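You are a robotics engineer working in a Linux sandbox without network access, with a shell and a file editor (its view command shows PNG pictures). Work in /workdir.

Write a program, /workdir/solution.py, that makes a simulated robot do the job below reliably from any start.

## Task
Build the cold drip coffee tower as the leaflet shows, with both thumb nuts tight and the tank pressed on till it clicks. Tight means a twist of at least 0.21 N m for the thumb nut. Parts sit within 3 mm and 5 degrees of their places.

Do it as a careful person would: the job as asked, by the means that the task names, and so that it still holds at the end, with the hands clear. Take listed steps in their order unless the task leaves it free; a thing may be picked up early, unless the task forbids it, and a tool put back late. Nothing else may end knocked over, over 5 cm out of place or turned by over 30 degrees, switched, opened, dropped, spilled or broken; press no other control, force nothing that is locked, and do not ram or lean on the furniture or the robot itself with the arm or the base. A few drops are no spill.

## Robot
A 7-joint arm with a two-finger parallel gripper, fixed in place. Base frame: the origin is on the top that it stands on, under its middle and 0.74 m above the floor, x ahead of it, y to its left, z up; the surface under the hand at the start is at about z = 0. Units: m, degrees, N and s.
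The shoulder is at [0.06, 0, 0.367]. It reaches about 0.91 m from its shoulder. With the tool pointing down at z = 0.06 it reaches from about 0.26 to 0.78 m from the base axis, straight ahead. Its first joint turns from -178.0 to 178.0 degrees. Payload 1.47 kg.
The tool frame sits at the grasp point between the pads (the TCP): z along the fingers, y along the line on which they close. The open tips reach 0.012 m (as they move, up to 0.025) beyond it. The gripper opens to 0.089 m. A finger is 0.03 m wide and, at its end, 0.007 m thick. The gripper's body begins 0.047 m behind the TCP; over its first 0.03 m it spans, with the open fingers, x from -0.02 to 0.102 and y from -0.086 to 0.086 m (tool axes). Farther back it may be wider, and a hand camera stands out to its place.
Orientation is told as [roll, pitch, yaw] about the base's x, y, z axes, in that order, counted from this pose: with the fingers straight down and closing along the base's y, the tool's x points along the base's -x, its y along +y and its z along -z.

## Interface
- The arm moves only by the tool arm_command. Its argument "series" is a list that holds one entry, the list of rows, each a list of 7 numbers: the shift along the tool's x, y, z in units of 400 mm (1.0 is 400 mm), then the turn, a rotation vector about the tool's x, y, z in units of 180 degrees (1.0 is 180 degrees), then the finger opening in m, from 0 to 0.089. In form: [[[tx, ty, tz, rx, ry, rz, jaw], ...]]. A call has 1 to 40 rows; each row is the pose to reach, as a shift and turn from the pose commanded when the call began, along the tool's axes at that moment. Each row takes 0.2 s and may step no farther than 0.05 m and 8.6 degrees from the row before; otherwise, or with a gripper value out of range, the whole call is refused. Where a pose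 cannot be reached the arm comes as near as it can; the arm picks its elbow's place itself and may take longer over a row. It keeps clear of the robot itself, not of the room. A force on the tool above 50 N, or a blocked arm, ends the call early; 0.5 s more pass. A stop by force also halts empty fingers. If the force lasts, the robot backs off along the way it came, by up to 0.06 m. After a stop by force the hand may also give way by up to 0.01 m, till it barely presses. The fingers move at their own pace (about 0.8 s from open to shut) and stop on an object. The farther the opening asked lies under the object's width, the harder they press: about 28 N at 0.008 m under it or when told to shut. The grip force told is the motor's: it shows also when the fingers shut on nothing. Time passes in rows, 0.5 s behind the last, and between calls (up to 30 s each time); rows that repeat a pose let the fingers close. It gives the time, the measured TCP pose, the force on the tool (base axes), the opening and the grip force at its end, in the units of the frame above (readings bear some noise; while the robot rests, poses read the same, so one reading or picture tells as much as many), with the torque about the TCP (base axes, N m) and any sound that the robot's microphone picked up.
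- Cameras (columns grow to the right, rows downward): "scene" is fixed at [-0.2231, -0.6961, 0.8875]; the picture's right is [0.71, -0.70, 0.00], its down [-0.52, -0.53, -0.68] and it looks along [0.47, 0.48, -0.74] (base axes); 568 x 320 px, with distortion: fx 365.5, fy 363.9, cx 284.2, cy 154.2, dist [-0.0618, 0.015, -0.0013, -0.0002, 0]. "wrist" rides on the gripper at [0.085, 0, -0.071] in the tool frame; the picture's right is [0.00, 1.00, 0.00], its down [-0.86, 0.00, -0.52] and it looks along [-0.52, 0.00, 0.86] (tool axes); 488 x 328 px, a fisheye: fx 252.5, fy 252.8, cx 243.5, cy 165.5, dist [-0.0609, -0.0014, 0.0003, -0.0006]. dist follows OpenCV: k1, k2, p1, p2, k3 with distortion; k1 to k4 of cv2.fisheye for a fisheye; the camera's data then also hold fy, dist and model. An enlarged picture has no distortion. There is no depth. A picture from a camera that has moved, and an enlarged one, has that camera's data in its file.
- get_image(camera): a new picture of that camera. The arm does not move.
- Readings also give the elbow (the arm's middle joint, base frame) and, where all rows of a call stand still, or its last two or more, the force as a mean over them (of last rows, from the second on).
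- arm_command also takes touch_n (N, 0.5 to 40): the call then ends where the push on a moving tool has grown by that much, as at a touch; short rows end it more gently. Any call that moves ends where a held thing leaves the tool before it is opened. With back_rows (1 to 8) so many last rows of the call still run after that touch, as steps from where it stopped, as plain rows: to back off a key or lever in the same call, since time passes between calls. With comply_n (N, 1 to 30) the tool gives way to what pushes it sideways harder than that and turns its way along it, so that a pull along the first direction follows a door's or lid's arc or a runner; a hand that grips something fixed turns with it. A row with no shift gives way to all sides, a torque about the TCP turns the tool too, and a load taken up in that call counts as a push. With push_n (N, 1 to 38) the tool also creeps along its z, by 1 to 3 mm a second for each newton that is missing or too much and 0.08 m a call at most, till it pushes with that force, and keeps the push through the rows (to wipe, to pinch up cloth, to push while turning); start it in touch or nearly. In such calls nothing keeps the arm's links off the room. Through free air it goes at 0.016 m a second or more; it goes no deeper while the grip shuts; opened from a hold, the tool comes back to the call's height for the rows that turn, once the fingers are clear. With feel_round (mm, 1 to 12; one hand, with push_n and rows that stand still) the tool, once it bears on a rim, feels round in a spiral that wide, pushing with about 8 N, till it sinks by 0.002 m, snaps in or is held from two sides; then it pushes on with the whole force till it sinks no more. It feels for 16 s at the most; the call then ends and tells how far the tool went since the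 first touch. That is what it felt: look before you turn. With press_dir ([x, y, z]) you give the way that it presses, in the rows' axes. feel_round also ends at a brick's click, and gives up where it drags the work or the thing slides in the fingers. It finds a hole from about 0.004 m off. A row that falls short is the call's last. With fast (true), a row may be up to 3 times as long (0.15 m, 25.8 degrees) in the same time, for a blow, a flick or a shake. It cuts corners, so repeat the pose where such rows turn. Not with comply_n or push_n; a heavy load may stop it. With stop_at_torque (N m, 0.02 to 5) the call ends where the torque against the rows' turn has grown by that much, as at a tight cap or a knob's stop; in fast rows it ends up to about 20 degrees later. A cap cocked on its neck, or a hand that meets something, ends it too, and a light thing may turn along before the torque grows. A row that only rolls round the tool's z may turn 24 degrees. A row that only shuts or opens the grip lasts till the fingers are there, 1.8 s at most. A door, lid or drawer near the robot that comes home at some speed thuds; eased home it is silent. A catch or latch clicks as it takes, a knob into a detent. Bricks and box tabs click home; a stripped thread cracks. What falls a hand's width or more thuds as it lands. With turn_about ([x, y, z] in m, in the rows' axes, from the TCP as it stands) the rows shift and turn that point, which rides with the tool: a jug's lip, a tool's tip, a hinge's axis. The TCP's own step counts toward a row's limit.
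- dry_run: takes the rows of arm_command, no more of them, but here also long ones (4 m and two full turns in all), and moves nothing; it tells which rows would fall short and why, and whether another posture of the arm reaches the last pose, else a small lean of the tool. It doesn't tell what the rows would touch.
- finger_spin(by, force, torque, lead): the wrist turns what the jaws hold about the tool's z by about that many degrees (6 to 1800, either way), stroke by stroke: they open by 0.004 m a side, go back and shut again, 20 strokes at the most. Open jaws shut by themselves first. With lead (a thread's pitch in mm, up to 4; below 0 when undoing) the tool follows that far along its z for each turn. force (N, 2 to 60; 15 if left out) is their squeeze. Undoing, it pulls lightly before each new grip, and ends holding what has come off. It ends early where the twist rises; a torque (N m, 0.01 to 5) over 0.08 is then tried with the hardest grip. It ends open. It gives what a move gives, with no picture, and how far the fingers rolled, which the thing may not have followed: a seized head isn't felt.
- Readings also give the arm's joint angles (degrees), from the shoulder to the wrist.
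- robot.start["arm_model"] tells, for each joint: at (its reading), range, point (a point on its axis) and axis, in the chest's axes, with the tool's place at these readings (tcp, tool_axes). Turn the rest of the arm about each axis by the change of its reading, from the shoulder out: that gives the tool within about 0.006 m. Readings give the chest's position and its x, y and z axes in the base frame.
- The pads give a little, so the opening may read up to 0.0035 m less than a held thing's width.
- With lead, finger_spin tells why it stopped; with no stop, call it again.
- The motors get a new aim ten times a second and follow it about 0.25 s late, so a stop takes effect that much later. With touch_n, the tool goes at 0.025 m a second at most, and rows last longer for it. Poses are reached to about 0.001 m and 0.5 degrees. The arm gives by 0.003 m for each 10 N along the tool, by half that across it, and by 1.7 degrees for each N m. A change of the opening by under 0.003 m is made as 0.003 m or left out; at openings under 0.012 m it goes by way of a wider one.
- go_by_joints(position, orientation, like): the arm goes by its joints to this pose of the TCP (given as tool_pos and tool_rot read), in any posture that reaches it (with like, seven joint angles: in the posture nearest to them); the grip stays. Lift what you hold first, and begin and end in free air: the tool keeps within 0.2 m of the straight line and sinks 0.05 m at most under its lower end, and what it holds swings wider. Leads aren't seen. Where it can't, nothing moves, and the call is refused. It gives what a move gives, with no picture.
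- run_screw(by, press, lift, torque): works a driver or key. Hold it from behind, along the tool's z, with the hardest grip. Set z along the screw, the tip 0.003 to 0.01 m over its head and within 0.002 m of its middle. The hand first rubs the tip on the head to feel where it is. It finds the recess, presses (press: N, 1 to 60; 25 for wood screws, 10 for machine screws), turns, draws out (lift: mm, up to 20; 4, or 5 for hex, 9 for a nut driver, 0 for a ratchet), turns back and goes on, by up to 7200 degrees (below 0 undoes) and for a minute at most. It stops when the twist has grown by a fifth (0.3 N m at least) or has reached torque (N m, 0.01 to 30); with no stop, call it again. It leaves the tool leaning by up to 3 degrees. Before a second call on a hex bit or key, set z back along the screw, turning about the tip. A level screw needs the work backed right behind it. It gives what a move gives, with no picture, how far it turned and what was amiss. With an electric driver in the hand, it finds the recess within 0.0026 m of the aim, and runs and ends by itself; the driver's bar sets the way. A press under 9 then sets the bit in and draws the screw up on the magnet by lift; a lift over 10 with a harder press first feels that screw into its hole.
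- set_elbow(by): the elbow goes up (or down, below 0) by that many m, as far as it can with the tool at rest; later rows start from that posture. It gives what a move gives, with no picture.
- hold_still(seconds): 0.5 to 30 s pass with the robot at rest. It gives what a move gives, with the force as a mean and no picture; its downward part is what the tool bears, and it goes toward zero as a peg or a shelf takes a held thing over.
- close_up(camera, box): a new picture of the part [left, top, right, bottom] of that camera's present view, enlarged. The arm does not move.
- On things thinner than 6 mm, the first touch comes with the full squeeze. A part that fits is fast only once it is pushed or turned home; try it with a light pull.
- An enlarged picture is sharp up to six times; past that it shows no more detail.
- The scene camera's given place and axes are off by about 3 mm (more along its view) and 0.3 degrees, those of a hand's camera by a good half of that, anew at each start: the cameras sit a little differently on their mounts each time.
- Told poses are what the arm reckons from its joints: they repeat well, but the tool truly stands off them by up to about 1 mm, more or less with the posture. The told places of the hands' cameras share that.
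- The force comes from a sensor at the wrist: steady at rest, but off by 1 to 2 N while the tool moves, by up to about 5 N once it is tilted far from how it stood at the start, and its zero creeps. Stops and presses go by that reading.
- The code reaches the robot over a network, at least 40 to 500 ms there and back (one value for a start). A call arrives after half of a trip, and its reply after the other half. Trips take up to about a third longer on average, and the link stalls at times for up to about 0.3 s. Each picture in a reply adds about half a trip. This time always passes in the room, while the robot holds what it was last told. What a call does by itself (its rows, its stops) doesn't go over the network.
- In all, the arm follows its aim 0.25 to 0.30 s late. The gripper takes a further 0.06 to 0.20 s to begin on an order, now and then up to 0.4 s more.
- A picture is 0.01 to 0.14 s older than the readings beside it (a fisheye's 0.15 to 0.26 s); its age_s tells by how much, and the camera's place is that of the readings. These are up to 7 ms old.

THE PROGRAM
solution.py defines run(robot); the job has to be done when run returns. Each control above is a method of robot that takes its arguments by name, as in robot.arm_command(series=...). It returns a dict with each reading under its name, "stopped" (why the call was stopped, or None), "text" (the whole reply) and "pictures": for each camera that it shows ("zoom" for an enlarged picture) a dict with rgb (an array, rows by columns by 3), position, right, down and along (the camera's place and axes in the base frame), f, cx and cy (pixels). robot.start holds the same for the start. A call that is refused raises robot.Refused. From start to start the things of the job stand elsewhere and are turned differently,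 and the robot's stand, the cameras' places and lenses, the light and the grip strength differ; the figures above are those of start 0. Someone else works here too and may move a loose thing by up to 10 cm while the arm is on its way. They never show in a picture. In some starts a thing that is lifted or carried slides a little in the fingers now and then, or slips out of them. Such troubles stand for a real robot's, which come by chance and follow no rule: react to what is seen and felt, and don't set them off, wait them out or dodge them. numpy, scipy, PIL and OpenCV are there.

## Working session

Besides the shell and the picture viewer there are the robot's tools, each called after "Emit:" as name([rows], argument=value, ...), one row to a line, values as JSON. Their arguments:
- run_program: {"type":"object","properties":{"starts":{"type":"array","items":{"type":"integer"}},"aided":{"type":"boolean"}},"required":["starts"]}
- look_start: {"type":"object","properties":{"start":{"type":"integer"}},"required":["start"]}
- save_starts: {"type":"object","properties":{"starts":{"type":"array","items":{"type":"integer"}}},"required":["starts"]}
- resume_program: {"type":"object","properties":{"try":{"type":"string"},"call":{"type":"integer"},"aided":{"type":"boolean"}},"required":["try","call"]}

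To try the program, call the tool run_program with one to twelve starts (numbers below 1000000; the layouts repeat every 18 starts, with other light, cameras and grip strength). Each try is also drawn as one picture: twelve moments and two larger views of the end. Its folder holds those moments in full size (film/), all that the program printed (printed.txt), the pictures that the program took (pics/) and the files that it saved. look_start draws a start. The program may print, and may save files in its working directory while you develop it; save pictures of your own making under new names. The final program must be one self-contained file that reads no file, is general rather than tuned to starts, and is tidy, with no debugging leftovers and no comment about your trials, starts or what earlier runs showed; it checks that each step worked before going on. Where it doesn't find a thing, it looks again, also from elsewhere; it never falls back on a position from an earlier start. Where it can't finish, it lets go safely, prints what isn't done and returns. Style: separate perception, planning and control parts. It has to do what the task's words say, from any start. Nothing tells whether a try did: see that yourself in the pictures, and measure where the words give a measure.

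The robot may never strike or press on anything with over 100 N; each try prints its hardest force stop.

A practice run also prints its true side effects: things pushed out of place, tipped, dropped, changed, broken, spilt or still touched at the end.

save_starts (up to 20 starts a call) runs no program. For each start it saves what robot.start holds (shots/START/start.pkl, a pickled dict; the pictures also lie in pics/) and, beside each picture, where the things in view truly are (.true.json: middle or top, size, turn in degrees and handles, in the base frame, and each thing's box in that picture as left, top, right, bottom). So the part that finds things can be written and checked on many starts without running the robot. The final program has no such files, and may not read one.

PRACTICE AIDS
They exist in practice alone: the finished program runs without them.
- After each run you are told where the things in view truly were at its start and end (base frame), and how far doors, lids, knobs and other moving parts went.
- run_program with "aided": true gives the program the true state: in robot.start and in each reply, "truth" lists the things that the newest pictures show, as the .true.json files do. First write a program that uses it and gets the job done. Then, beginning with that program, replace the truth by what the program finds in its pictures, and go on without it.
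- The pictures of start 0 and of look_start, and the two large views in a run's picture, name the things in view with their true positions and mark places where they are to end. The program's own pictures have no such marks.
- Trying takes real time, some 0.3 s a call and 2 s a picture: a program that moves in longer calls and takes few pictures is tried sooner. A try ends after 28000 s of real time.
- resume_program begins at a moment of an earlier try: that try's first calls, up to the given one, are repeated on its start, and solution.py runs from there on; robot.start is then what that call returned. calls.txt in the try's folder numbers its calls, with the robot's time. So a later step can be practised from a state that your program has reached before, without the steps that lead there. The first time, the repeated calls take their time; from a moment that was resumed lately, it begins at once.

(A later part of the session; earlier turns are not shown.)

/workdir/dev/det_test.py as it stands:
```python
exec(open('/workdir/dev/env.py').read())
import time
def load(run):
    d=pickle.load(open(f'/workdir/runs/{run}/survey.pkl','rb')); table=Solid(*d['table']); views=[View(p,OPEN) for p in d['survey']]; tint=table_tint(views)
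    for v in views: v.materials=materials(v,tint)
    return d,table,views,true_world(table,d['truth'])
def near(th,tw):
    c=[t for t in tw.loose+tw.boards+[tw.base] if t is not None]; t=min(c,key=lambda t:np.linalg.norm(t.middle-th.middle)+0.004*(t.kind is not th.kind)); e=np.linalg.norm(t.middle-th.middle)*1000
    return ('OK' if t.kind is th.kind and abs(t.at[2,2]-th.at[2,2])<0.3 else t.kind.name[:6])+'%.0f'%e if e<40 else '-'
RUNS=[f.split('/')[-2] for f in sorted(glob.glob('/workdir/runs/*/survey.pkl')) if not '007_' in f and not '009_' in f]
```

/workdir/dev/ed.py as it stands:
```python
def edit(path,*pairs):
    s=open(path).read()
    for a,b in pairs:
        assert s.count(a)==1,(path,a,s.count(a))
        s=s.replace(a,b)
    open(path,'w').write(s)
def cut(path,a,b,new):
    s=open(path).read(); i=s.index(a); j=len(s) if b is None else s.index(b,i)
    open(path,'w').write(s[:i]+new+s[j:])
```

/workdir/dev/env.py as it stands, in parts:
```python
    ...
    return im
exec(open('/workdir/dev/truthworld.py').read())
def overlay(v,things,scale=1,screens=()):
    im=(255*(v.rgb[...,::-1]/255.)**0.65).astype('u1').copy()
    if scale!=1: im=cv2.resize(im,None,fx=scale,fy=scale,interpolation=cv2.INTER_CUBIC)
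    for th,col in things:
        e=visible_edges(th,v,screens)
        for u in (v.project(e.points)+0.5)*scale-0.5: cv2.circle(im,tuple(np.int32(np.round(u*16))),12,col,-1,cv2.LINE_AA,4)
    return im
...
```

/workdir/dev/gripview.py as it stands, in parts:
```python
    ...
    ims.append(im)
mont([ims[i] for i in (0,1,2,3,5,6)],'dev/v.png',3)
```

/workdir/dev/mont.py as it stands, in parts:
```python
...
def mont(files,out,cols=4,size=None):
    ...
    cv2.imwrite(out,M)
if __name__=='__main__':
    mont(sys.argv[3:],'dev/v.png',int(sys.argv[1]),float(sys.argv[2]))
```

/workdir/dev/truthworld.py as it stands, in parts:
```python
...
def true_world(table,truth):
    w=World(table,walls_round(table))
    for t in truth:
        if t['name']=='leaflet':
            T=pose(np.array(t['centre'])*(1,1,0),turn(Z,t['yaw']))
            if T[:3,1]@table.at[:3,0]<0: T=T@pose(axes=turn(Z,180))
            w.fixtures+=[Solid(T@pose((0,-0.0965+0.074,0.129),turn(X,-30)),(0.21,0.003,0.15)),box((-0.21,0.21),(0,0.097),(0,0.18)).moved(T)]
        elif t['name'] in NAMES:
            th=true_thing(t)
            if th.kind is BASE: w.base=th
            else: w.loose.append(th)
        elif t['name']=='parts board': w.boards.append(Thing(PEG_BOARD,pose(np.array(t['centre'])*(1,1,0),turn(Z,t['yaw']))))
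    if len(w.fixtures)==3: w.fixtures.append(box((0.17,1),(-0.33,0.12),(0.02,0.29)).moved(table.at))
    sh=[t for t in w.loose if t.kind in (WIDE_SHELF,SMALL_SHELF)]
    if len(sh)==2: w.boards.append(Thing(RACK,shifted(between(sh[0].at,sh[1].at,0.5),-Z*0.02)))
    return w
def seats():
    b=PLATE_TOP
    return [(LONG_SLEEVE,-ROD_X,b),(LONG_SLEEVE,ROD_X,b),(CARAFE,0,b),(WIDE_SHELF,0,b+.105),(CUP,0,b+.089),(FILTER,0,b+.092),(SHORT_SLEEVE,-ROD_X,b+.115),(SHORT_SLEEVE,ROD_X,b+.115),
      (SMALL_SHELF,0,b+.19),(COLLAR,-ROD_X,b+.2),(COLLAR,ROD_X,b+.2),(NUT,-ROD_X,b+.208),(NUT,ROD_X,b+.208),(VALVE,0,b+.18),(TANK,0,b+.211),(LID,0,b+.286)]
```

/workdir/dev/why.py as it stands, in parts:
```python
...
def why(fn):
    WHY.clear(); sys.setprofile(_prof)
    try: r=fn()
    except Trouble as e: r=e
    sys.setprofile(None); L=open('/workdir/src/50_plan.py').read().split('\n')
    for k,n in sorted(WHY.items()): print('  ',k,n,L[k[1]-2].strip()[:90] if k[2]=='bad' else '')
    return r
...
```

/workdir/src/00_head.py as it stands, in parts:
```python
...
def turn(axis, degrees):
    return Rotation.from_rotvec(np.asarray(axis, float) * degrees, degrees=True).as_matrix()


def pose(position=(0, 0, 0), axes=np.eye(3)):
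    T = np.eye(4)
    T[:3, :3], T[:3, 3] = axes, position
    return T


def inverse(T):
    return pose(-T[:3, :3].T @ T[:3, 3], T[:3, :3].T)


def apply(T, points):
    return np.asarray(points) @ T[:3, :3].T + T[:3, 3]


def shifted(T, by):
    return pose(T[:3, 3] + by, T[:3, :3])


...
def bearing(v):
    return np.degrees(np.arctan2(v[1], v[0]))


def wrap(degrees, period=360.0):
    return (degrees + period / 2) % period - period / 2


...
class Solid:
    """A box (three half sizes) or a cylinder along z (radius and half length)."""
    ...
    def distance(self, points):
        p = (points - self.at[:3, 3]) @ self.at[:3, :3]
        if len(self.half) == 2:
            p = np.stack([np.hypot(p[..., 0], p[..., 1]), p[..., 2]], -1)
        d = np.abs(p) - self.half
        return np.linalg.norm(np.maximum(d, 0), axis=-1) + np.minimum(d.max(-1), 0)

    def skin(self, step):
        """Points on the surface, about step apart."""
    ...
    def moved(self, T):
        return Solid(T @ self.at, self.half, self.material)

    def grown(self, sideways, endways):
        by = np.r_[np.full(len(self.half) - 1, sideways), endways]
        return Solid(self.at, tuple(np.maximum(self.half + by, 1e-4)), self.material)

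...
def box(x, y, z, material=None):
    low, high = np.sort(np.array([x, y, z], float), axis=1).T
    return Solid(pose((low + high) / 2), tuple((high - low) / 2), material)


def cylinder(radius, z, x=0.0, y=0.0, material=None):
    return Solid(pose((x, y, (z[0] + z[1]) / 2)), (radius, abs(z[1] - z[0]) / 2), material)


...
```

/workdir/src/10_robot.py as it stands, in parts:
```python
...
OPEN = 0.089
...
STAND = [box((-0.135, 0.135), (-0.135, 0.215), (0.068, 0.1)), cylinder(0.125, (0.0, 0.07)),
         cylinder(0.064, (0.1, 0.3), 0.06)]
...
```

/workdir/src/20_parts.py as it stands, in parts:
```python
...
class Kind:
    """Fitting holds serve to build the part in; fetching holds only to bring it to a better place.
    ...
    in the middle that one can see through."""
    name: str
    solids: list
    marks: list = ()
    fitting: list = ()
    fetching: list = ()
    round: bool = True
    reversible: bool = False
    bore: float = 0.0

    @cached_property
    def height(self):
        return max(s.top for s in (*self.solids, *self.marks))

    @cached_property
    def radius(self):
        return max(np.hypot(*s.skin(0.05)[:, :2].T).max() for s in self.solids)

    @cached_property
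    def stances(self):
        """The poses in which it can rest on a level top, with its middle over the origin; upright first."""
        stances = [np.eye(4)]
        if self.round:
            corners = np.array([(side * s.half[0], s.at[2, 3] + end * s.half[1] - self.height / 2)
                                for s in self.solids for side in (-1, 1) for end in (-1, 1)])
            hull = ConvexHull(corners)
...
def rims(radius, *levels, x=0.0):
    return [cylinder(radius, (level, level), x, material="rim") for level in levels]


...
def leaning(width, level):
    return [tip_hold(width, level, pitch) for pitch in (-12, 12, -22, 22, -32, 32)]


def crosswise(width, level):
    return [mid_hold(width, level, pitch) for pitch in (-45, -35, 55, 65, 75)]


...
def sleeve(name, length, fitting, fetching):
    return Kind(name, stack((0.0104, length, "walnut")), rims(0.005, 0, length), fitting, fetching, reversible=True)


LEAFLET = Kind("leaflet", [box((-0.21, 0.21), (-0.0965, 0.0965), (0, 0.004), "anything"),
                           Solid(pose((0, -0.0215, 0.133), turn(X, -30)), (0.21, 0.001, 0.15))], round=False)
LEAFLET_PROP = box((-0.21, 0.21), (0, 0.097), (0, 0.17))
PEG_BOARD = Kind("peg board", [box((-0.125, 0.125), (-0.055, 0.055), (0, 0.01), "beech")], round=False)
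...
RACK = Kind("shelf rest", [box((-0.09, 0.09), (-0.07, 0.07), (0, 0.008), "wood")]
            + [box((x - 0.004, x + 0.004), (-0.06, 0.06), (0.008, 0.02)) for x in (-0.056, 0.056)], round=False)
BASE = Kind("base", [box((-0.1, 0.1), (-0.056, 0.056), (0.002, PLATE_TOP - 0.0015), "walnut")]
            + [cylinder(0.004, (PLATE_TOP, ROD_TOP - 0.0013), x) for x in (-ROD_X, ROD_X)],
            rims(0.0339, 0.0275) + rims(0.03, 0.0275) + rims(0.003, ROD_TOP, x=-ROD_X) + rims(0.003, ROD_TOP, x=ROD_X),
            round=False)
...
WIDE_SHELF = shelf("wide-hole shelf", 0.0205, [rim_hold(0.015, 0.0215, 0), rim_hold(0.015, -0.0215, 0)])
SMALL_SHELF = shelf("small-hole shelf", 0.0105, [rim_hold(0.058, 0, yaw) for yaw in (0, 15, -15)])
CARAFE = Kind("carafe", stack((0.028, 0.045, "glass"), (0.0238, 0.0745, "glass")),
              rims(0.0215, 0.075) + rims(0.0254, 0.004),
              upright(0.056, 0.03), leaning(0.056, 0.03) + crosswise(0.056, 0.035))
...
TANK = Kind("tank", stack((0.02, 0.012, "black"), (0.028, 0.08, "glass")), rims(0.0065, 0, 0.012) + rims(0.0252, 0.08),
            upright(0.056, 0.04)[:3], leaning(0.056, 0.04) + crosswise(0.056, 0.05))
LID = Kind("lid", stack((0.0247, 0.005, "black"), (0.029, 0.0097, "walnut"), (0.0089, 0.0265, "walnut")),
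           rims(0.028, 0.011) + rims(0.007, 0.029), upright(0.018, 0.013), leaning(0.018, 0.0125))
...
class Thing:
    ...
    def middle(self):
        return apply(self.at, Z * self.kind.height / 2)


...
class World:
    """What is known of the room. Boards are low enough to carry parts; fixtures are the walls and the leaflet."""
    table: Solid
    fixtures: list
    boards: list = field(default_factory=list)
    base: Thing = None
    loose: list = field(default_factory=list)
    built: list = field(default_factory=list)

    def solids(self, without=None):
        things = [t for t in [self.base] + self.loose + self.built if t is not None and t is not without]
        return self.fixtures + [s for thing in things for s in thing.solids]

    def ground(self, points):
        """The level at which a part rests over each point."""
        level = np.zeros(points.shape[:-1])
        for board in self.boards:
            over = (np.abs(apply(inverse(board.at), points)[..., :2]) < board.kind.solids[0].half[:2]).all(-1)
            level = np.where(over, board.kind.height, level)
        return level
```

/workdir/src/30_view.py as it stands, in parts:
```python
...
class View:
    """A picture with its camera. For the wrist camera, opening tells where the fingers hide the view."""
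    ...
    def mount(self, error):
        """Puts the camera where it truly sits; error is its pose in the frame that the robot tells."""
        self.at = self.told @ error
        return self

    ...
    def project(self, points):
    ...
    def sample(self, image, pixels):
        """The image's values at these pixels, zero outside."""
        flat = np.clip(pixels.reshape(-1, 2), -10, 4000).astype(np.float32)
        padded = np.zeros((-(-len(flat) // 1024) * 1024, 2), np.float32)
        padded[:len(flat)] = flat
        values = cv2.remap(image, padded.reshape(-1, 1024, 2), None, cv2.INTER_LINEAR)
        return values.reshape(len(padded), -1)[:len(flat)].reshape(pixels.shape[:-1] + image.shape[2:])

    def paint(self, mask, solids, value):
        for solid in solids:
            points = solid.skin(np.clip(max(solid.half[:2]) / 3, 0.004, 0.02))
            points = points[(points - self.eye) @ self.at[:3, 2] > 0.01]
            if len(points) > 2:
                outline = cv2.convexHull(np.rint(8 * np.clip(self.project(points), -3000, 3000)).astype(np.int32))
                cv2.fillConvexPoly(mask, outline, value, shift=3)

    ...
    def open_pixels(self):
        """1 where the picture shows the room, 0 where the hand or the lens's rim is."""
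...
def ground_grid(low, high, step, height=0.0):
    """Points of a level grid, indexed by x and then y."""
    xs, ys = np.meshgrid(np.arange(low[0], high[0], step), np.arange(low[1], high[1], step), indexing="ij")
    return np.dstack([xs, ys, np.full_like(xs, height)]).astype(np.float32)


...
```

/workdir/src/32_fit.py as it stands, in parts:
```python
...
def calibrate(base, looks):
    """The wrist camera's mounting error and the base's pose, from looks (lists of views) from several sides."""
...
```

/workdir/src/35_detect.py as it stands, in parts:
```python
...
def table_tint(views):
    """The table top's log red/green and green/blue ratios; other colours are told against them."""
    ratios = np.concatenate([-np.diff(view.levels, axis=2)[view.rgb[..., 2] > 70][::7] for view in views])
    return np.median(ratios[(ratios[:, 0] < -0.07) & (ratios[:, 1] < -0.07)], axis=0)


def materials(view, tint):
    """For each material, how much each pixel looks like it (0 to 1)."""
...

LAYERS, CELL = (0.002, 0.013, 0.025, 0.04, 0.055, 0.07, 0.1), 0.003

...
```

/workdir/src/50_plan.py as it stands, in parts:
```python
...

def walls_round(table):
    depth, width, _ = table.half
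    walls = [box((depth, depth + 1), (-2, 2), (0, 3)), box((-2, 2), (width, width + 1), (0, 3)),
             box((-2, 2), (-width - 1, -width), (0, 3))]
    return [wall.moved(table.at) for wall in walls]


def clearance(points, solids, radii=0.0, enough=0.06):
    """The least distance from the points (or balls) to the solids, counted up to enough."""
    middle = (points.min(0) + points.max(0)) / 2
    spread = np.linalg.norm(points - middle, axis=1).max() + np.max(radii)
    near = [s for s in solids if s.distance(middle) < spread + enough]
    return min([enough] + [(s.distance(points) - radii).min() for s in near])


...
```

```bash
cd /workdir; python3 - <<'E'
exec(open('dev/ed.py').read())
edit('src/20_parts.py',('(0.0247, 0.005, "black")','(0.0247, 0.005, None)'))
cut('src/35_detect.py','LAYERS, CELL',None,'''LAYERS, CELL = (0.003, 0.013, 0.025, 0.04, 0.055, 0.07, 0.1), 0.003


@lru_cache(maxsize=None)
def templates(kind, stance):
    """For each turn of a part in that stance: its pose, and kernels that weigh a material inside against outside."""
    found, stance = [], kind.stances[stance]
    period = 360 if kind.round and not kind.reversible else 180
    for yaw in [0] if kind.round and abs(stance[2, 2]) > 0.99 else range(0, period, 20 if kind.round else 10):
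        at = pose(axes=turn(Z, yaw)) @ stance
        solids = [s for s in Thing(kind, at).solids if s.material]
        half = CELL * (4.5 + np.abs(np.vstack([s.skin(0.05) for s in solids])[:, :2]).max() // CELL)
        grid = ground_grid((-half, -half), (half, half), CELL) + (CELL / 2, CELL / 2, 0)
        kernels = {}
        for level, material in itertools.product(LAYERS, sorted({s.material for s in solids})):
            inside = np.min([s.grown(0, 0.003).distance(grid + Z * level) for s in solids if s.material == material], 0) < 0
            outside = (ndimage.distance_transform_edt(~inside) - 2.4) ** 2 < 1.1
            if inside.sum() > 4:
                kernels[material, level] = (inside / inside.sum() - 0.7 * outside / outside.sum()).astype(np.float32)
        found.append((at, kernels))
    return found


class Finder:
    """Finds things on the table between the corners low and high, from pictures of the wrist camera."""

    def __init__(self, world, views, low, high):
        self.world, self.views = world, views
        self.grid = ground_grid(low, high, CELL).astype(float)
        self.refresh()

    def refresh(self):
        """Takes account of what is known so far: it hides the view, and boards raise the ground."""
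        self.layers, self.screens = {}, STAND + self.world.solids(walls=False)
        self.grid[..., 2] = self.world.ground(self.grid)
        self.free = self.world.table.grown(-0.01, 1).distance(self.grid) < 0
        for solid in self.screens:
            self.free &= solid.distance(self.grid + Z * 0.004) > 0.004
        self.masks = [view.open_pixels() for view in self.views]
        for view, mask in zip(self.views, self.masks):
            view.paint(mask, self.screens, 0)

    def layer(self, material, level):
        """How much the views, taken together, show that material at that level over the ground."""
        if level not in self.layers:
            points, total = self.grid + Z * level, 0
            for view, mask in zip(self.views, self.masks):
                weights = 1 / ((points - view.eye) ** 2).sum(-1).astype(np.float32) ** 2
                pixels = view.project(points).astype(np.float32)
                images = [image * mask for image in view.materials.values()] + [mask]
                total = total + np.array([cv2.remap(image, pixels, None, cv2.INTER_LINEAR) for image in images]) * weights
            self.layers[level] = dict(zip(self.views[0].materials, total[:-1] / (total[-1] + 0.5)))
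        return self.layers[level][material]

    def seeds(self, kind, stance, count):
        """The most likely poses of a part of that kind in that stance, roughly."""
        turns = templates(kind, stance)
        scores = np.array([np.mean([cv2.filter2D(self.layer(*key), -1, kernel, borderType=cv2.BORDER_CONSTANT)
                                    for key, kernel in kernels.items()], axis=0) for _, kernels in turns])
        best = scores.max(0) * self.free
        cells = np.argwhere((best == ndimage.maximum_filter(best, 9)) & (best > 0.1))
        return [Thing(kind, shifted(turns[scores[:, i, j].argmax()][0], self.grid[i, j]))
                for i, j in sorted(cells, key=lambda cell: -best[tuple(cell)])[:count]]

    def nearest_views(self, thing, count=4):
        """The nearest views that show thing, each with its mask."""
        points = np.vstack([s.skin(0.03) for s in thing.solids])
        shown = [(view, mask) for view, mask in zip(self.views, self.masks)
                 if (view.inside(points) * view.sample(mask, view.project(points))).mean() > 0.3]
        return sorted(shown, key=lambda pair: np.linalg.norm(pair[0].eye - thing.middle))[:count]

    def outlined(self, thing, reaches=(0.012, 0.005)):
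        """The thing moved on the ground to where its colours end at its outline, and how well they do."""
        views = [view for view, _ in self.nearest_views(thing)]
        return fit(thing, views, (0.005, 0.005, 0.0003, 0.1, 0.1, 8), reaches, colour_response, self.screens)

    def gain(self, thing):
        """The area in square cm that the thing would explain, less the area that speaks against it."""
        solids, gains = [s for s in thing.solids if s.material], [0.0]
        for view, mask in self.nearest_views(thing):
            cover = np.zeros_like(mask)
            view.paint(cover, solids, 1)
            if thing.kind.bore:
                view.paint(cover, [cylinder(thing.kind.bore, (0.005, 0.005)).moved(thing.at)], 0)
            like = np.max([view.materials[material] for material in {s.material for s in solids}], axis=0)
            pixel = 100 * np.linalg.norm(view.eye - thing.middle) / view.focal[0]
            gains.append(((like - 0.4) * cover * mask).sum() * pixel ** 2)
        return np.mean(gains[1:] or gains)

    def find(self, kinds, keep, toppled=False):
        """Hands the best matches for the kinds to keep, one by one, and returns the kinds that it did not find.

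        Unless they may have toppled, parts are looked for upright or on their sides only."""
        kinds, pool = list(kinds), []
        for kind in dict.fromkeys(kinds):
            for stance, at in enumerate(kind.stances):
                if toppled or stance == 0 or kind.rolls and abs(at[2, 2]) < 0.1:
                    pool += [self.outlined(seed) for seed in self.seeds(kind, stance, 3 + 2 * kinds.count(kind))]
        while kinds:
            pool = [(thing, score) for thing, score in pool if thing.kind in kinds and score > 0.22
                    and min(s.distance(thing.middle) for s in self.screens) > 0.006]
            worths = [self.gain(thing) * score ** 2 * (1.3 if thing.at[2, 2] > 0.99 else 1) for thing, score in pool]
            if max(worths, default=0) < 0.04:
                break
            thing, self.score = pool.pop(int(np.argmax(worths)))
            self.worth = max(worths)
            kinds.remove(thing.kind)
            keep(thing)
            self.refresh()
        return kinds
''')
edit('src/20_parts.py',("    bore: float = 0.0\n","    bore: float = 0.0\n    rolls: bool = False\n"),
("rims(0.005, 0, length), fitting, fetching, reversible=True)","rims(0.005, 0, length), fitting, fetching,\n                reversible=True, rolls=True)"),
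("leaning(0.056, 0.04) + crosswise(0.056, 0.05))","leaning(0.056, 0.04) + crosswise(0.056, 0.05), rolls=True)"),
('''    def solids(self, without=None):''','''    def solids(self, without=None, walls=True):'''),
("return self.fixtures + [s","return self.walls * walls + self.fixtures + [s"),
("    fixtures: list\n","    fixtures: list = field(default_factory=list)\n"),
("Boards are low enough to carry parts; fixtures are the walls and the leaflet.","Boards are low and may carry parts; fixtures are all else that stands there."),
("    def solids(self, without=None, walls",'''    @cached_property
    def walls(self):
        depth, width, _ = self.table.half
        walls = [box((depth, depth + 1), (-2, 2), (0, 3)), box((-2, 2), (width, width + 1), (0, 3)),
                 box((-2, 2), (-width - 1, -width), (0, 3))]
        return [wall.moved(self.table.at) for wall in walls]

    def solids(self, without=None, walls'''),
("""LEAFLET = Kind("leaflet", [box((-0.21, 0.21), (-0.0965, 0.0965), (0, 0.004), "anything"),
                           Solid(pose((0, -0.0215, 0.133), turn(X, -30)), (0.21, 0.001, 0.15))], round=False)
LEAFLET_PROP = box((-0.21, 0.21), (0, 0.097), (0, 0.17))""","""LEAFLET_FOOT = Kind("leaflet", [box((-0.21, 0.21), (-0.0965, 0.0965), (0, 0.002), "anything")], round=False)
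LEAFLET = Kind("leaflet", [Solid(pose((0, -0.0215, 0.133), turn(X, -30)), (0.21, 0.001, 0.15))], round=False)
LEAFLET_PROP = box((-0.21, 0.21), (0, 0.097), (0, 0.17))"""))
cut('src/50_plan.py','def walls_round','def clearance','')
edit('dev/truthworld.py',('World(table,walls_round(table))','World(table)'),('len(w.fixtures)==3','len(w.fixtures)==0'))
E
cat > /tmp/a.py <<'E'
exec(open('/workdir/dev/det_test.py').read())
PARTS=[k for k,_,_ in seats()]
ims=[]
for run_ in (sys.argv[1:] or RUNS):
    d,table,views,tw=load(run_); w=World(table); c=table.skin(1.0); t0=time.time(); out=[]
    F=Finder(w,views,c.min(0),c.max(0))
    def note(th): out.append('%s %.2f/%.2f:%s'%(th.kind.name[:5],F.score,F.worth,near(th,tw)))
    def leaf(th):
        note(th); at=th.at if th.at[:3,1]@table.at[:3,0]>0 else th.at@pose(axes=turn(Z,180))
        L,s=fit(Thing(LEAFLET,at),[v for v,_ in F.nearest_views(th)],(.01,.01,.0005,.2,.2,3),(0.025,0.01,0.005)); w.fixtures+=L.solids+[LEAFLET_PROP.moved(L.at)]; w.L=L
        out.append('L%.2f %s %.0f'%(s,np.round(apply(inverse(table.at),L.at[:3,3])[:2],3),wrap(bearing(L.at[:3,1])-bearing(table.at[:3,0]))))
    miss=F.find([LEAFLET_FOOT],leaf)
    def b(th): note(th); w.base=th
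    miss+=F.find([BASE],b)
    if d.get('calib') and len(d['calib'])>2:
        E,w.base=calibrate(w.base,[[View(p,OPEN) for p in row if p is not None] for row in d['calib']]); [v.mount(E) for v in views]; F.refresh()
    def bo(th): note(th); w.boards.append(th)
    miss+=F.find([PEG_BOARD,RACK],bo)
    def lo(th): note(th); w.loose.append(th)
    miss+=F.find([WIDE_SHELF,SMALL_SHELF],lo)
    miss+=F.find([k for k in PARTS if k.round],lo)
    print(run_,'%.0fs'%(time.time()-t0),' | '.join(out),'MISSING',[k.name for k in miss],flush=True)
    v=View(d['scene']); ims.append(overlay(v,[(t,(0,255,0)) for t in [w.L,w.base]+w.boards+w.loose]))
mont(ims,'dev/v.png',3,1)
E
python3 /tmp/a.py 013_start61 013_start56 013_start58
```

```text
013_start61 28s leafl 0.29/39.10:- | L0.64 [ 0.283 -0.107] 0 | base 0.65/26.18:OK2 | shelf 0.73/71.09:OK2 | peg b 0.64/43.99:- | small 0.67/12.23:OK2 | wide- 0.58/7.05:OK2 | lid 0.71/6.78:OK2 | thumb 0.68/2.84:OK1 | long  0.69/2.60:OK1 | short 0.67/2.03:OK1 | tank 0.35/2.02:OK2 | long  0.61/1.70:OK1 | groun 0.41/1.69:OK5 | caraf 0.37/1.67:OK3 | thumb 0.72/1.66:OK1 | short 0.56/1.24:OK1 | colla 0.72/1.09:OK1 | stem  0.49/0.48:OK2 | colla 0.37/0.46:- | drip  0.29/0.09:OK2 MISSING []
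013_start56 27s leafl 0.33/55.52:- | L0.75 [ 0.278 -0.028] -0 | base 0.54/18.12:OK2 | shelf 0.70/68.91:OK0 | peg b 0.64/49.19:- | small 0.59/8.10:OK1 | wide- 0.58/6.51:OK1 | lid 0.66/5.80:OK0 | short 0.78/3.07:OK1 | drip  0.72/2.89:OK0 | long  0.64/2.53:OK1 | stem  0.78/2.52:OK1 | long  0.58/1.90:OK2 | groun 0.41/1.48:OK2 | tank 0.33/1.37:OK4 | thumb 0.67/1.19:OK1 | thumb 0.65/1.12:OK1 | short 0.49/0.66:OK3 | colla 0.46/0.31:- | colla 0.35/0.26:- MISSING ['carafe']
013_start58 18s leafl 0.38/62.12:- | L0.83 [ 0.28  -0.027] 0 | base 0.60/22.58:OK1 | shelf 0.66/55.74:OK2 | peg b 0.61/42.33:- | small 0.67/14.28:OK1 | wide- 0.67/10.26:OK2 | lid 0.78/9.09:OK1 | drip  0.75/3.15:OK1 | long  0.65/3.04:OK1 | tank 0.42/2.92:- | thumb 0.72/2.63:OK2 | thumb 0.71/1.62:OK1 | stem  0.71/1.61:OK1 | long  0.63/1.50:OK3 | colla 0.67/0.83:OK2 | short 0.57/0.80:OK3 | colla 0.67/0.71:OK2 | short 0.48/0.50:OK1 MISSING ['carafe', 'grounds cup']
```

```bash
cd /workdir; cat > dev/det_all.py <<'E'
exec(open('/workdir/dev/det_test.py').read())
PARTS=[k for k,_,_ in seats()]
def detect(run_):
    d,table,views,tw=load(run_); w=World(table); c=table.skin(1.0); t0=time.time(); out=[]; found=[]
    F=Finder(w,views,c.min(0),c.max(0))
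    def note(th): found.append((th,F.score,F.worth,near(th,tw)))
    def leaf(th):
        at=th.at if th.at[:3,1]@table.at[:3,0]>0 else th.at@pose(axes=turn(Z,180))
        L,s=fit(Thing(LEAFLET,at),[v for v,_ in F.nearest_views(th)],(.01,.01,.0005,.2,.2,3),(0.025,0.01,0.005)); w.fixtures+=L.solids+[LEAFLET_PROP.moved(L.at)]; w.L=L
        out.append('L%.2f %s %.0f'%(s,np.round(apply(inverse(table.at),L.at[:3,3])[:2],3),wrap(bearing(L.at[:3,1])-bearing(table.at[:3,0]))))
    miss=F.find([LEAFLET_FOOT],leaf)
    def b(th): note(th); w.base=th
    miss+=F.find([BASE],b)
    if d.get('calib') and len(d['calib'])>2:
        E,w.base=calibrate(w.base,[[View(p,OPEN) for p in row if p is not None] for row in d['calib']]); [v.mount(E) for v in views]; F.refresh()
    def bo(th): note(th); w.boards.append(th)
    miss+=F.find([PEG_BOARD,RACK],bo)
    def lo(th): note(th); w.loose.append(th)
    miss+=F.find([WIDE_SHELF,SMALL_SHELF],lo)
    miss+=F.find([k for k in PARTS if k.round],lo)
    lost=[t for t in tw.loose if not any(f.kind is t.kind and np.linalg.norm(f.middle-t.middle)<0.007 for f in w.loose)]
    odd=[f for f in found if not(f[3].startswith('OK') and int(f[3][2:])<6) and not (f[0].kind in(PEG_BOARD,TANK) and f[3]=='-') or f[1]<0.33]
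    print(run_,'%.0fs'%(time.time()-t0),*out,'|',*['%s %.2f/%.2f:%s'%(th.kind.name[:6],s,g,n) for th,s,g,n in odd],'MISSING',[k.name for k in miss],'lost',[t.kind.name for t in lost],flush=True)
    ims=[]
    for th,col in [(t,(0,255,0)) for t in lost]+[(f[0],(0,0,255)) for f in odd]:
        vs=sorted([v for v in views if v.inside(th.middle) and v.sample(v.open_pixels(),v.project(th.middle[None]))[0]>0.5],key=lambda v:np.linalg.norm(v.eye-th.middle))[:3]
        for v in vs:
            u=((v.project(th.middle)+0.5)*3).astype(int); im=np.pad(overlay(v,[],3),((100,100),(100,100),(0,0))); im=im[u[1]:u[1]+200,u[0]:u[0]+200].copy(); cv2.circle(im,(100,100),2,col,-1)
            cv2.putText(im,run_[-2:]+' '+th.kind.name,(2,12),0,0.45,col,1); ims.append(im)
    return ims
if __name__=='__main__':
    from multiprocessing import Pool
    cv2.setNumThreads(1)
    with Pool(2) as p: ims=sum(p.map(detect,sys.argv[1:] or RUNS,1),[])
    if ims: mont(ims[:72],'dev/v.png',9,1)
E
export OMP_NUM_THREADS=1 OPENBLAS_NUM_THREADS=1; time python3 dev/det_all.py
```

```text
008_start19 17s L0.84 [ 0.285 -0.036] 0 | tank 0.35/1.63:OK6 ground 0.26/0.91:- collar 0.43/0.32:- carafe 0.25/0.20:OK3 MISSING [] lost ['collar', 'grounds cup']
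010_start18 18s L0.69 [ 0.247 -0.114] 3 | small- 0.54/7.44:OK6 thumb  0.72/3.24:drip v13 tank 0.39/2.27:OK7 collar 0.38/0.25:- carafe 0.32/0.22:OK3 drip v 0.34/0.16:thumb 12 short  0.31/0.07:OK7 MISSING [] lost ['collar', 'drip valve', 'thumb nut', 'tank', 'short sleeve']
011_start39 17s L0.80 [ 0.29  -0.018] 0 | collar 0.38/0.42:- MISSING ['carafe', 'grounds cup'] lost ['collar', 'carafe', 'grounds cup']
010_start32 27s L0.59 [ 0.274 -0.009] 1 | small- 0.70/15.44:wide-h1 wide-h 0.61/5.91:small-2 collar 0.45/0.51:- ground 0.22/0.38:long s36 carafe 0.25/0.05:OK6 MISSING [] lost ['small-hole shelf', 'grounds cup', 'wide-hole shelf', 'collar']
011_start53 29s L0.66 [ 0.278 -0.041] 2 | base 0.50/13.88:OK6 small- 0.63/11.98:wide-h1 wide-h 0.66/8.78:small-2 collar 0.29/0.34:- carafe 0.28/0.23:OK3 MISSING [] lost ['collar', 'wide-hole shelf', 'small-hole shelf']
013_start56 27s L0.75 [ 0.278 -0.028] -0 | collar 0.46/0.31:- collar 0.35/0.26:- MISSING ['carafe'] lost ['collar', 'collar', 'carafe']
013_start58 17s L0.83 [ 0.28  -0.027] 0 | MISSING ['carafe', 'grounds cup'] lost ['carafe', 'grounds cup']
013_start59 19s L0.62 [0.271 0.016] 2 | collar 0.41/0.46:- carafe 0.27/0.20:OK1 MISSING [] lost ['collar']
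013_start61 27s L0.64 [ 0.283 -0.107] 0 | collar 0.37/0.46:- drip v 0.29/0.09:OK2 MISSING [] lost ['collar']
013_start62 18s L0.70 [ 0.267 -0.066] -0 | carafe 0.31/0.42:OK6 MISSING [] lost []
013_start64 17s L0.69 [ 0.273 -0.02 ] -0 | small- 0.60/8.82:wide-h2 wide-h 0.55/6.15:small-3 collar 0.44/0.43:- collar 0.39/0.28:- MISSING ['carafe'] lost ['collar', 'collar', 'wide-hole shelf', 'small-hole shelf', 'carafe']
013_start63 26s L0.69 [ 0.291 -0.029] -1 | MISSING ['carafe'] lost ['carafe']
013_start66 19s L0.58 [ 0.282 -0.019] 0 | base 0.60/20.49:OK6 carafe 0.25/0.11:OK3 MISSING [] lost []
013_start67 19s L0.75 [ 0.28  -0.022] 0 | carafe 0.27/0.25:- ground 0.30/0.16:OK4 MISSING [] lost ['carafe']
013_start70 18s L0.66 [ 0.271 -0.038] 2 | thumb  0.52/0.57:thumb 6 ground 0.31/0.41:OK9 collar 0.36/0.37:- collar 0.32/0.23:- MISSING ['carafe'] lost ['collar', 'collar', 'carafe', 'grounds cup']
real	2m46.225s
user	5m9.954s
sys	0m2.208s
```

View /workdir/dev/v.png

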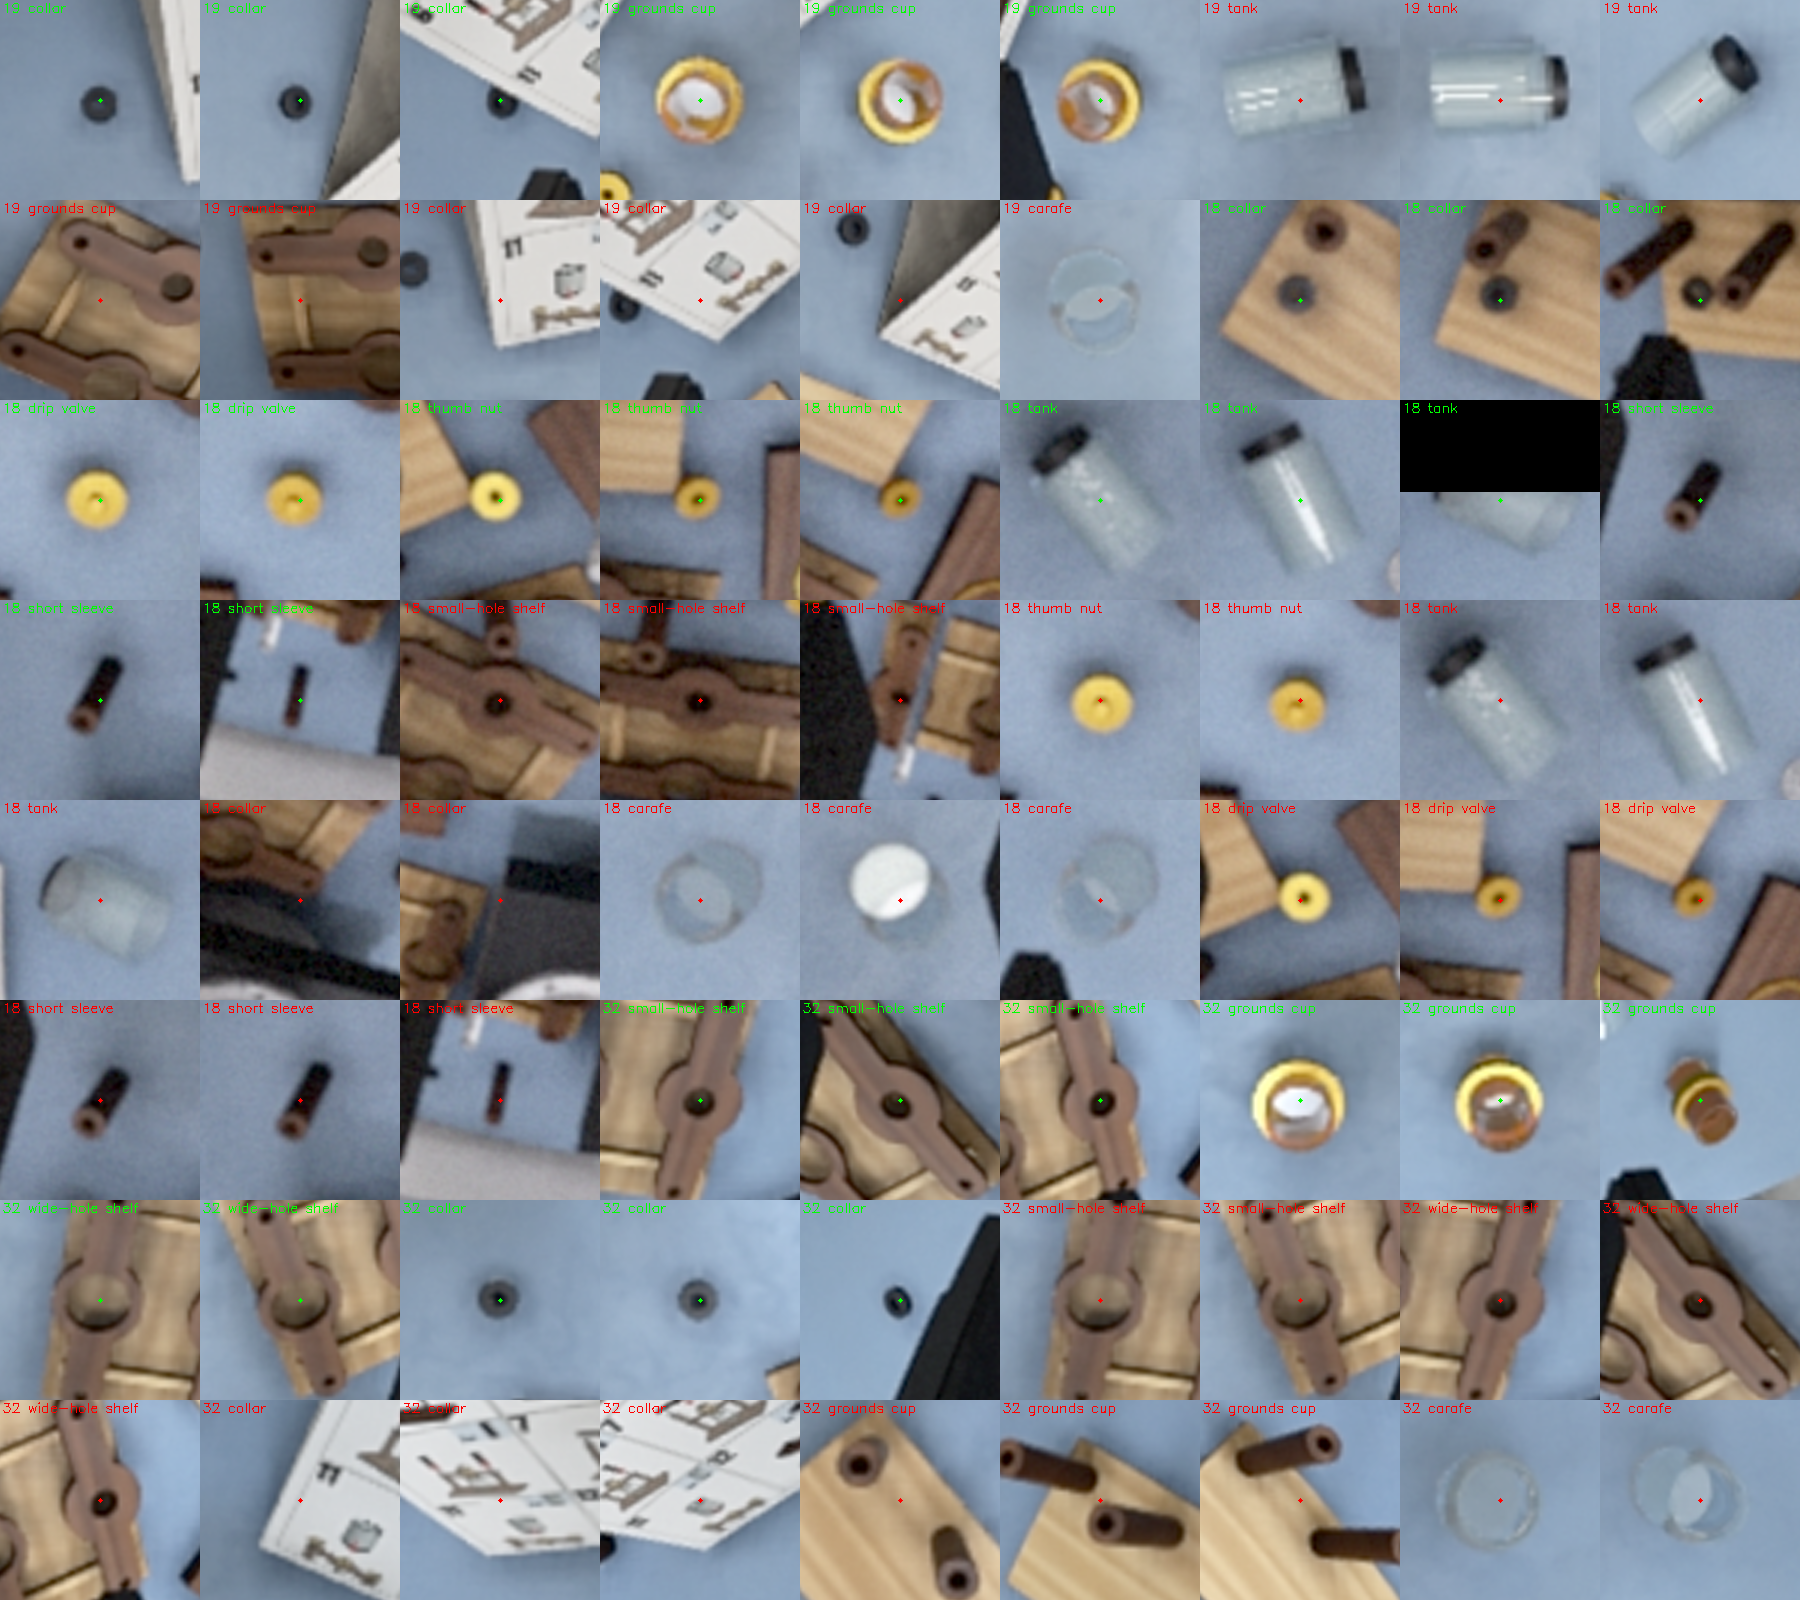

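```bash
cd /workdir; cat > /tmp/a.py <<'E'
exec(open('/workdir/dev/det_test.py').read())
import collections
S=collections.defaultdict(list); ims=[]
for run_ in RUNS:
    d,table,views,tw=load(run_); tint=table_tint(views)
    if d.get('calib') and len(d['calib'])>2:
        E,b=calibrate(tw.base,[[View(p,OPEN) for p in row if p is not None] for row in d['calib']]); [v.mount(E) for v in views]
    else: continue
    car=[t for t in tw.loose if t.kind is CARAFE][0]; acc=0; n=0
    for v in views:
        L=cv2.GaussianBlur(v.levels,(0,0),0.6); red,yellow=np.moveaxis(-np.diff(L,axis=2)-tint,2,0); off=np.hypot(red,yellow)
        bare=L[...,1][(off<0.05)&(v.rgb[...,2]>40)]; light=L[...,1]-np.percentile(bare,60); Fe=np.dstack([red,yellow,light])
        lab=np.zeros(red.shape,np.uint8); tb=np.zeros_like(lab); v.paint(tb,[table.grown(-0.02,0)],1); lab[tb>0]=100
        things=sorted(tw.boards+tw.loose+[tw.base],key=lambda t:(t not in tw.boards,-np.linalg.norm(t.middle-v.eye)))
        for k,t in enumerate(things): v.paint(lab,t.solids,k+1)
        v.paint(lab,STAND+[s.grown(0.02,0.02) for s in tw.fixtures],0); lab[v.open_pixels()==0]=0
        for k,name in [(k+1,t.kind.name) for k,t in enumerate(things) if np.linalg.norm(t.middle-v.eye)<0.6]+[(100,'table')]:
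            m=cv2.erode((lab==k).astype('u1'),np.ones((3,3) if k<100 else (9,9),'u1'))>0
            if m.sum(): S[name].append(Fe[m][::1 if k<100 else 20])
        g=ground_grid(car.at[:2,3]-0.15,car.at[:2,3]+0.15,0.0015,0.04); u=v.project(g); wgt=v.sample(v.open_pixels(),u)/((g-v.eye)**2).sum(-1)**2
        acc=acc+v.sample(Fe,u)*wgt[...,None]; n=n+wgt
    Fe=acc/(n[...,None]+1e-3); ims.append(np.hstack([(128+Fe[...,1]*900).clip(0,255),(128+(Fe[...,1]-Fe[...,0])*900).clip(0,255)]).astype('u1')[...,None].repeat(3,2))
for k,v in S.items():
    a=np.vstack(v); print('%-17s'%k,len(a),*['%s[%s]'%(n,' '.join('%.2f'%x for x in np.percentile(c,(3,25,50,75,97)))) for n,c in (('r',a[:,0]),('y',a[:,1]),('y-r',a[:,1]-a[:,0]),('l',a[:,2]))])
pickle.dump({k:np.vstack(v) for k,v in S.items()},open('/tmp/cols.pkl','wb'))
mont(ims,'dev/v.png',4,1)
E
python3 /tmp/a.py
```

```text
base              174203 r[0.07 0.46 0.53 0.57 0.68] y[-0.02 0.31 0.39 0.46 0.98] y-r[-0.30 -0.17 -0.14 -0.09 0.47] l[-2.33 -1.08 -0.89 -0.72 -0.27]
carafe            28315 r[-0.04 -0.02 -0.00 0.02 0.09] y[0.01 0.04 0.06 0.08 0.12] y-r[-0.00 0.03 0.05 0.07 0.10] l[-0.26 -0.15 -0.10 -0.04 0.15]
stem filter       6058 r[-0.06 0.12 0.15 0.16 0.19] y[-0.09 0.09 0.13 0.14 0.18] y-r[-0.10 -0.03 -0.02 -0.01 0.02] l[-1.76 -0.41 -0.00 0.13 0.38]
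grounds cup       19195 r[0.18 0.35 0.49 0.63 0.82] y[0.19 0.45 0.69 0.97 1.68] y-r[-0.19 -0.04 0.15 0.53 1.06] l[-1.18 -0.85 -0.52 0.01 0.59]
lid               21093 r[0.30 0.44 0.51 0.58 0.73] y[0.13 0.28 0.34 0.41 0.56] y-r[-0.28 -0.19 -0.16 -0.14 -0.08] l[-1.84 -1.24 -1.04 -0.86 -0.63]
tank              30743 r[-0.04 0.01 0.04 0.07 0.14] y[-0.04 0.07 0.10 0.12 0.16] y-r[-0.07 0.04 0.06 0.08 0.11] l[-2.05 -0.22 -0.02 0.12 0.37]
table             201427 r[-0.03 -0.01 0.00 0.02 0.37] y[-0.04 -0.01 0.00 0.02 0.52] y-r[-0.03 -0.01 0.00 0.01 0.14] l[-0.36 -0.09 -0.01 0.06 0.21]
drip valve        7926 r[0.17 0.28 0.39 0.46 0.59] y[0.54 0.89 1.11 1.31 1.93] y-r[0.29 0.60 0.74 0.85 1.39] l[-1.22 -0.20 0.07 0.36 0.62]
long sleeve       30329 r[0.36 0.54 0.65 0.79 0.99] y[0.12 0.35 0.46 0.60 0.91] y-r[-0.58 -0.30 -0.17 -0.07 0.19] l[-2.69 -2.29 -1.93 -1.20 -0.51]
thumb nut         10688 r[0.18 0.34 0.43 0.50 0.69] y[0.49 0.93 1.13 1.31 1.89] y-r[0.14 0.57 0.73 0.83 1.29] l[-1.13 -0.37 -0.03 0.30 0.66]
short sleeve      17644 r[-0.00 0.35 0.53 0.69 0.93] y[-0.06 0.11 0.29 0.43 0.74] y-r[-0.58 -0.31 -0.20 -0.13 0.07] l[-2.74 -2.22 -1.70 -1.05 -0.06]
shelf rest        70183 r[0.32 0.40 0.43 0.46 0.54] y[0.32 0.50 0.54 0.59 0.78] y-r[-0.02 0.08 0.11 0.14 0.25] l[-1.30 -0.57 -0.31 -0.13 0.11]
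wide-hole shelf   35312 r[0.40 0.48 0.52 0.58 0.80] y[0.26 0.37 0.44 0.52 0.74] y-r[-0.26 -0.15 -0.11 -0.02 0.15] l[-2.20 -1.22 -0.90 -0.74 -0.45]
small-hole shelf  47756 r[0.42 0.49 0.53 0.58 0.79] y[0.27 0.34 0.39 0.45 0.63] y-r[-0.28 -0.16 -0.14 -0.11 0.01] l[-2.28 -0.93 -0.73 -0.59 -0.38]
collar            6958 r[-0.03 0.06 0.11 0.15 0.24] y[-0.10 -0.00 0.04 0.09 0.18] y-r[-0.21 -0.09 -0.06 -0.03 0.05] l[-2.17 -1.56 -1.25 -0.97 -0.49]
peg board         40959 r[0.30 0.35 0.37 0.40 0.45] y[0.39 0.53 0.56 0.59 0.65] y-r[0.07 0.16 0.18 0.21 0.24] l[-0.51 0.09 0.17 0.24 0.32]
```

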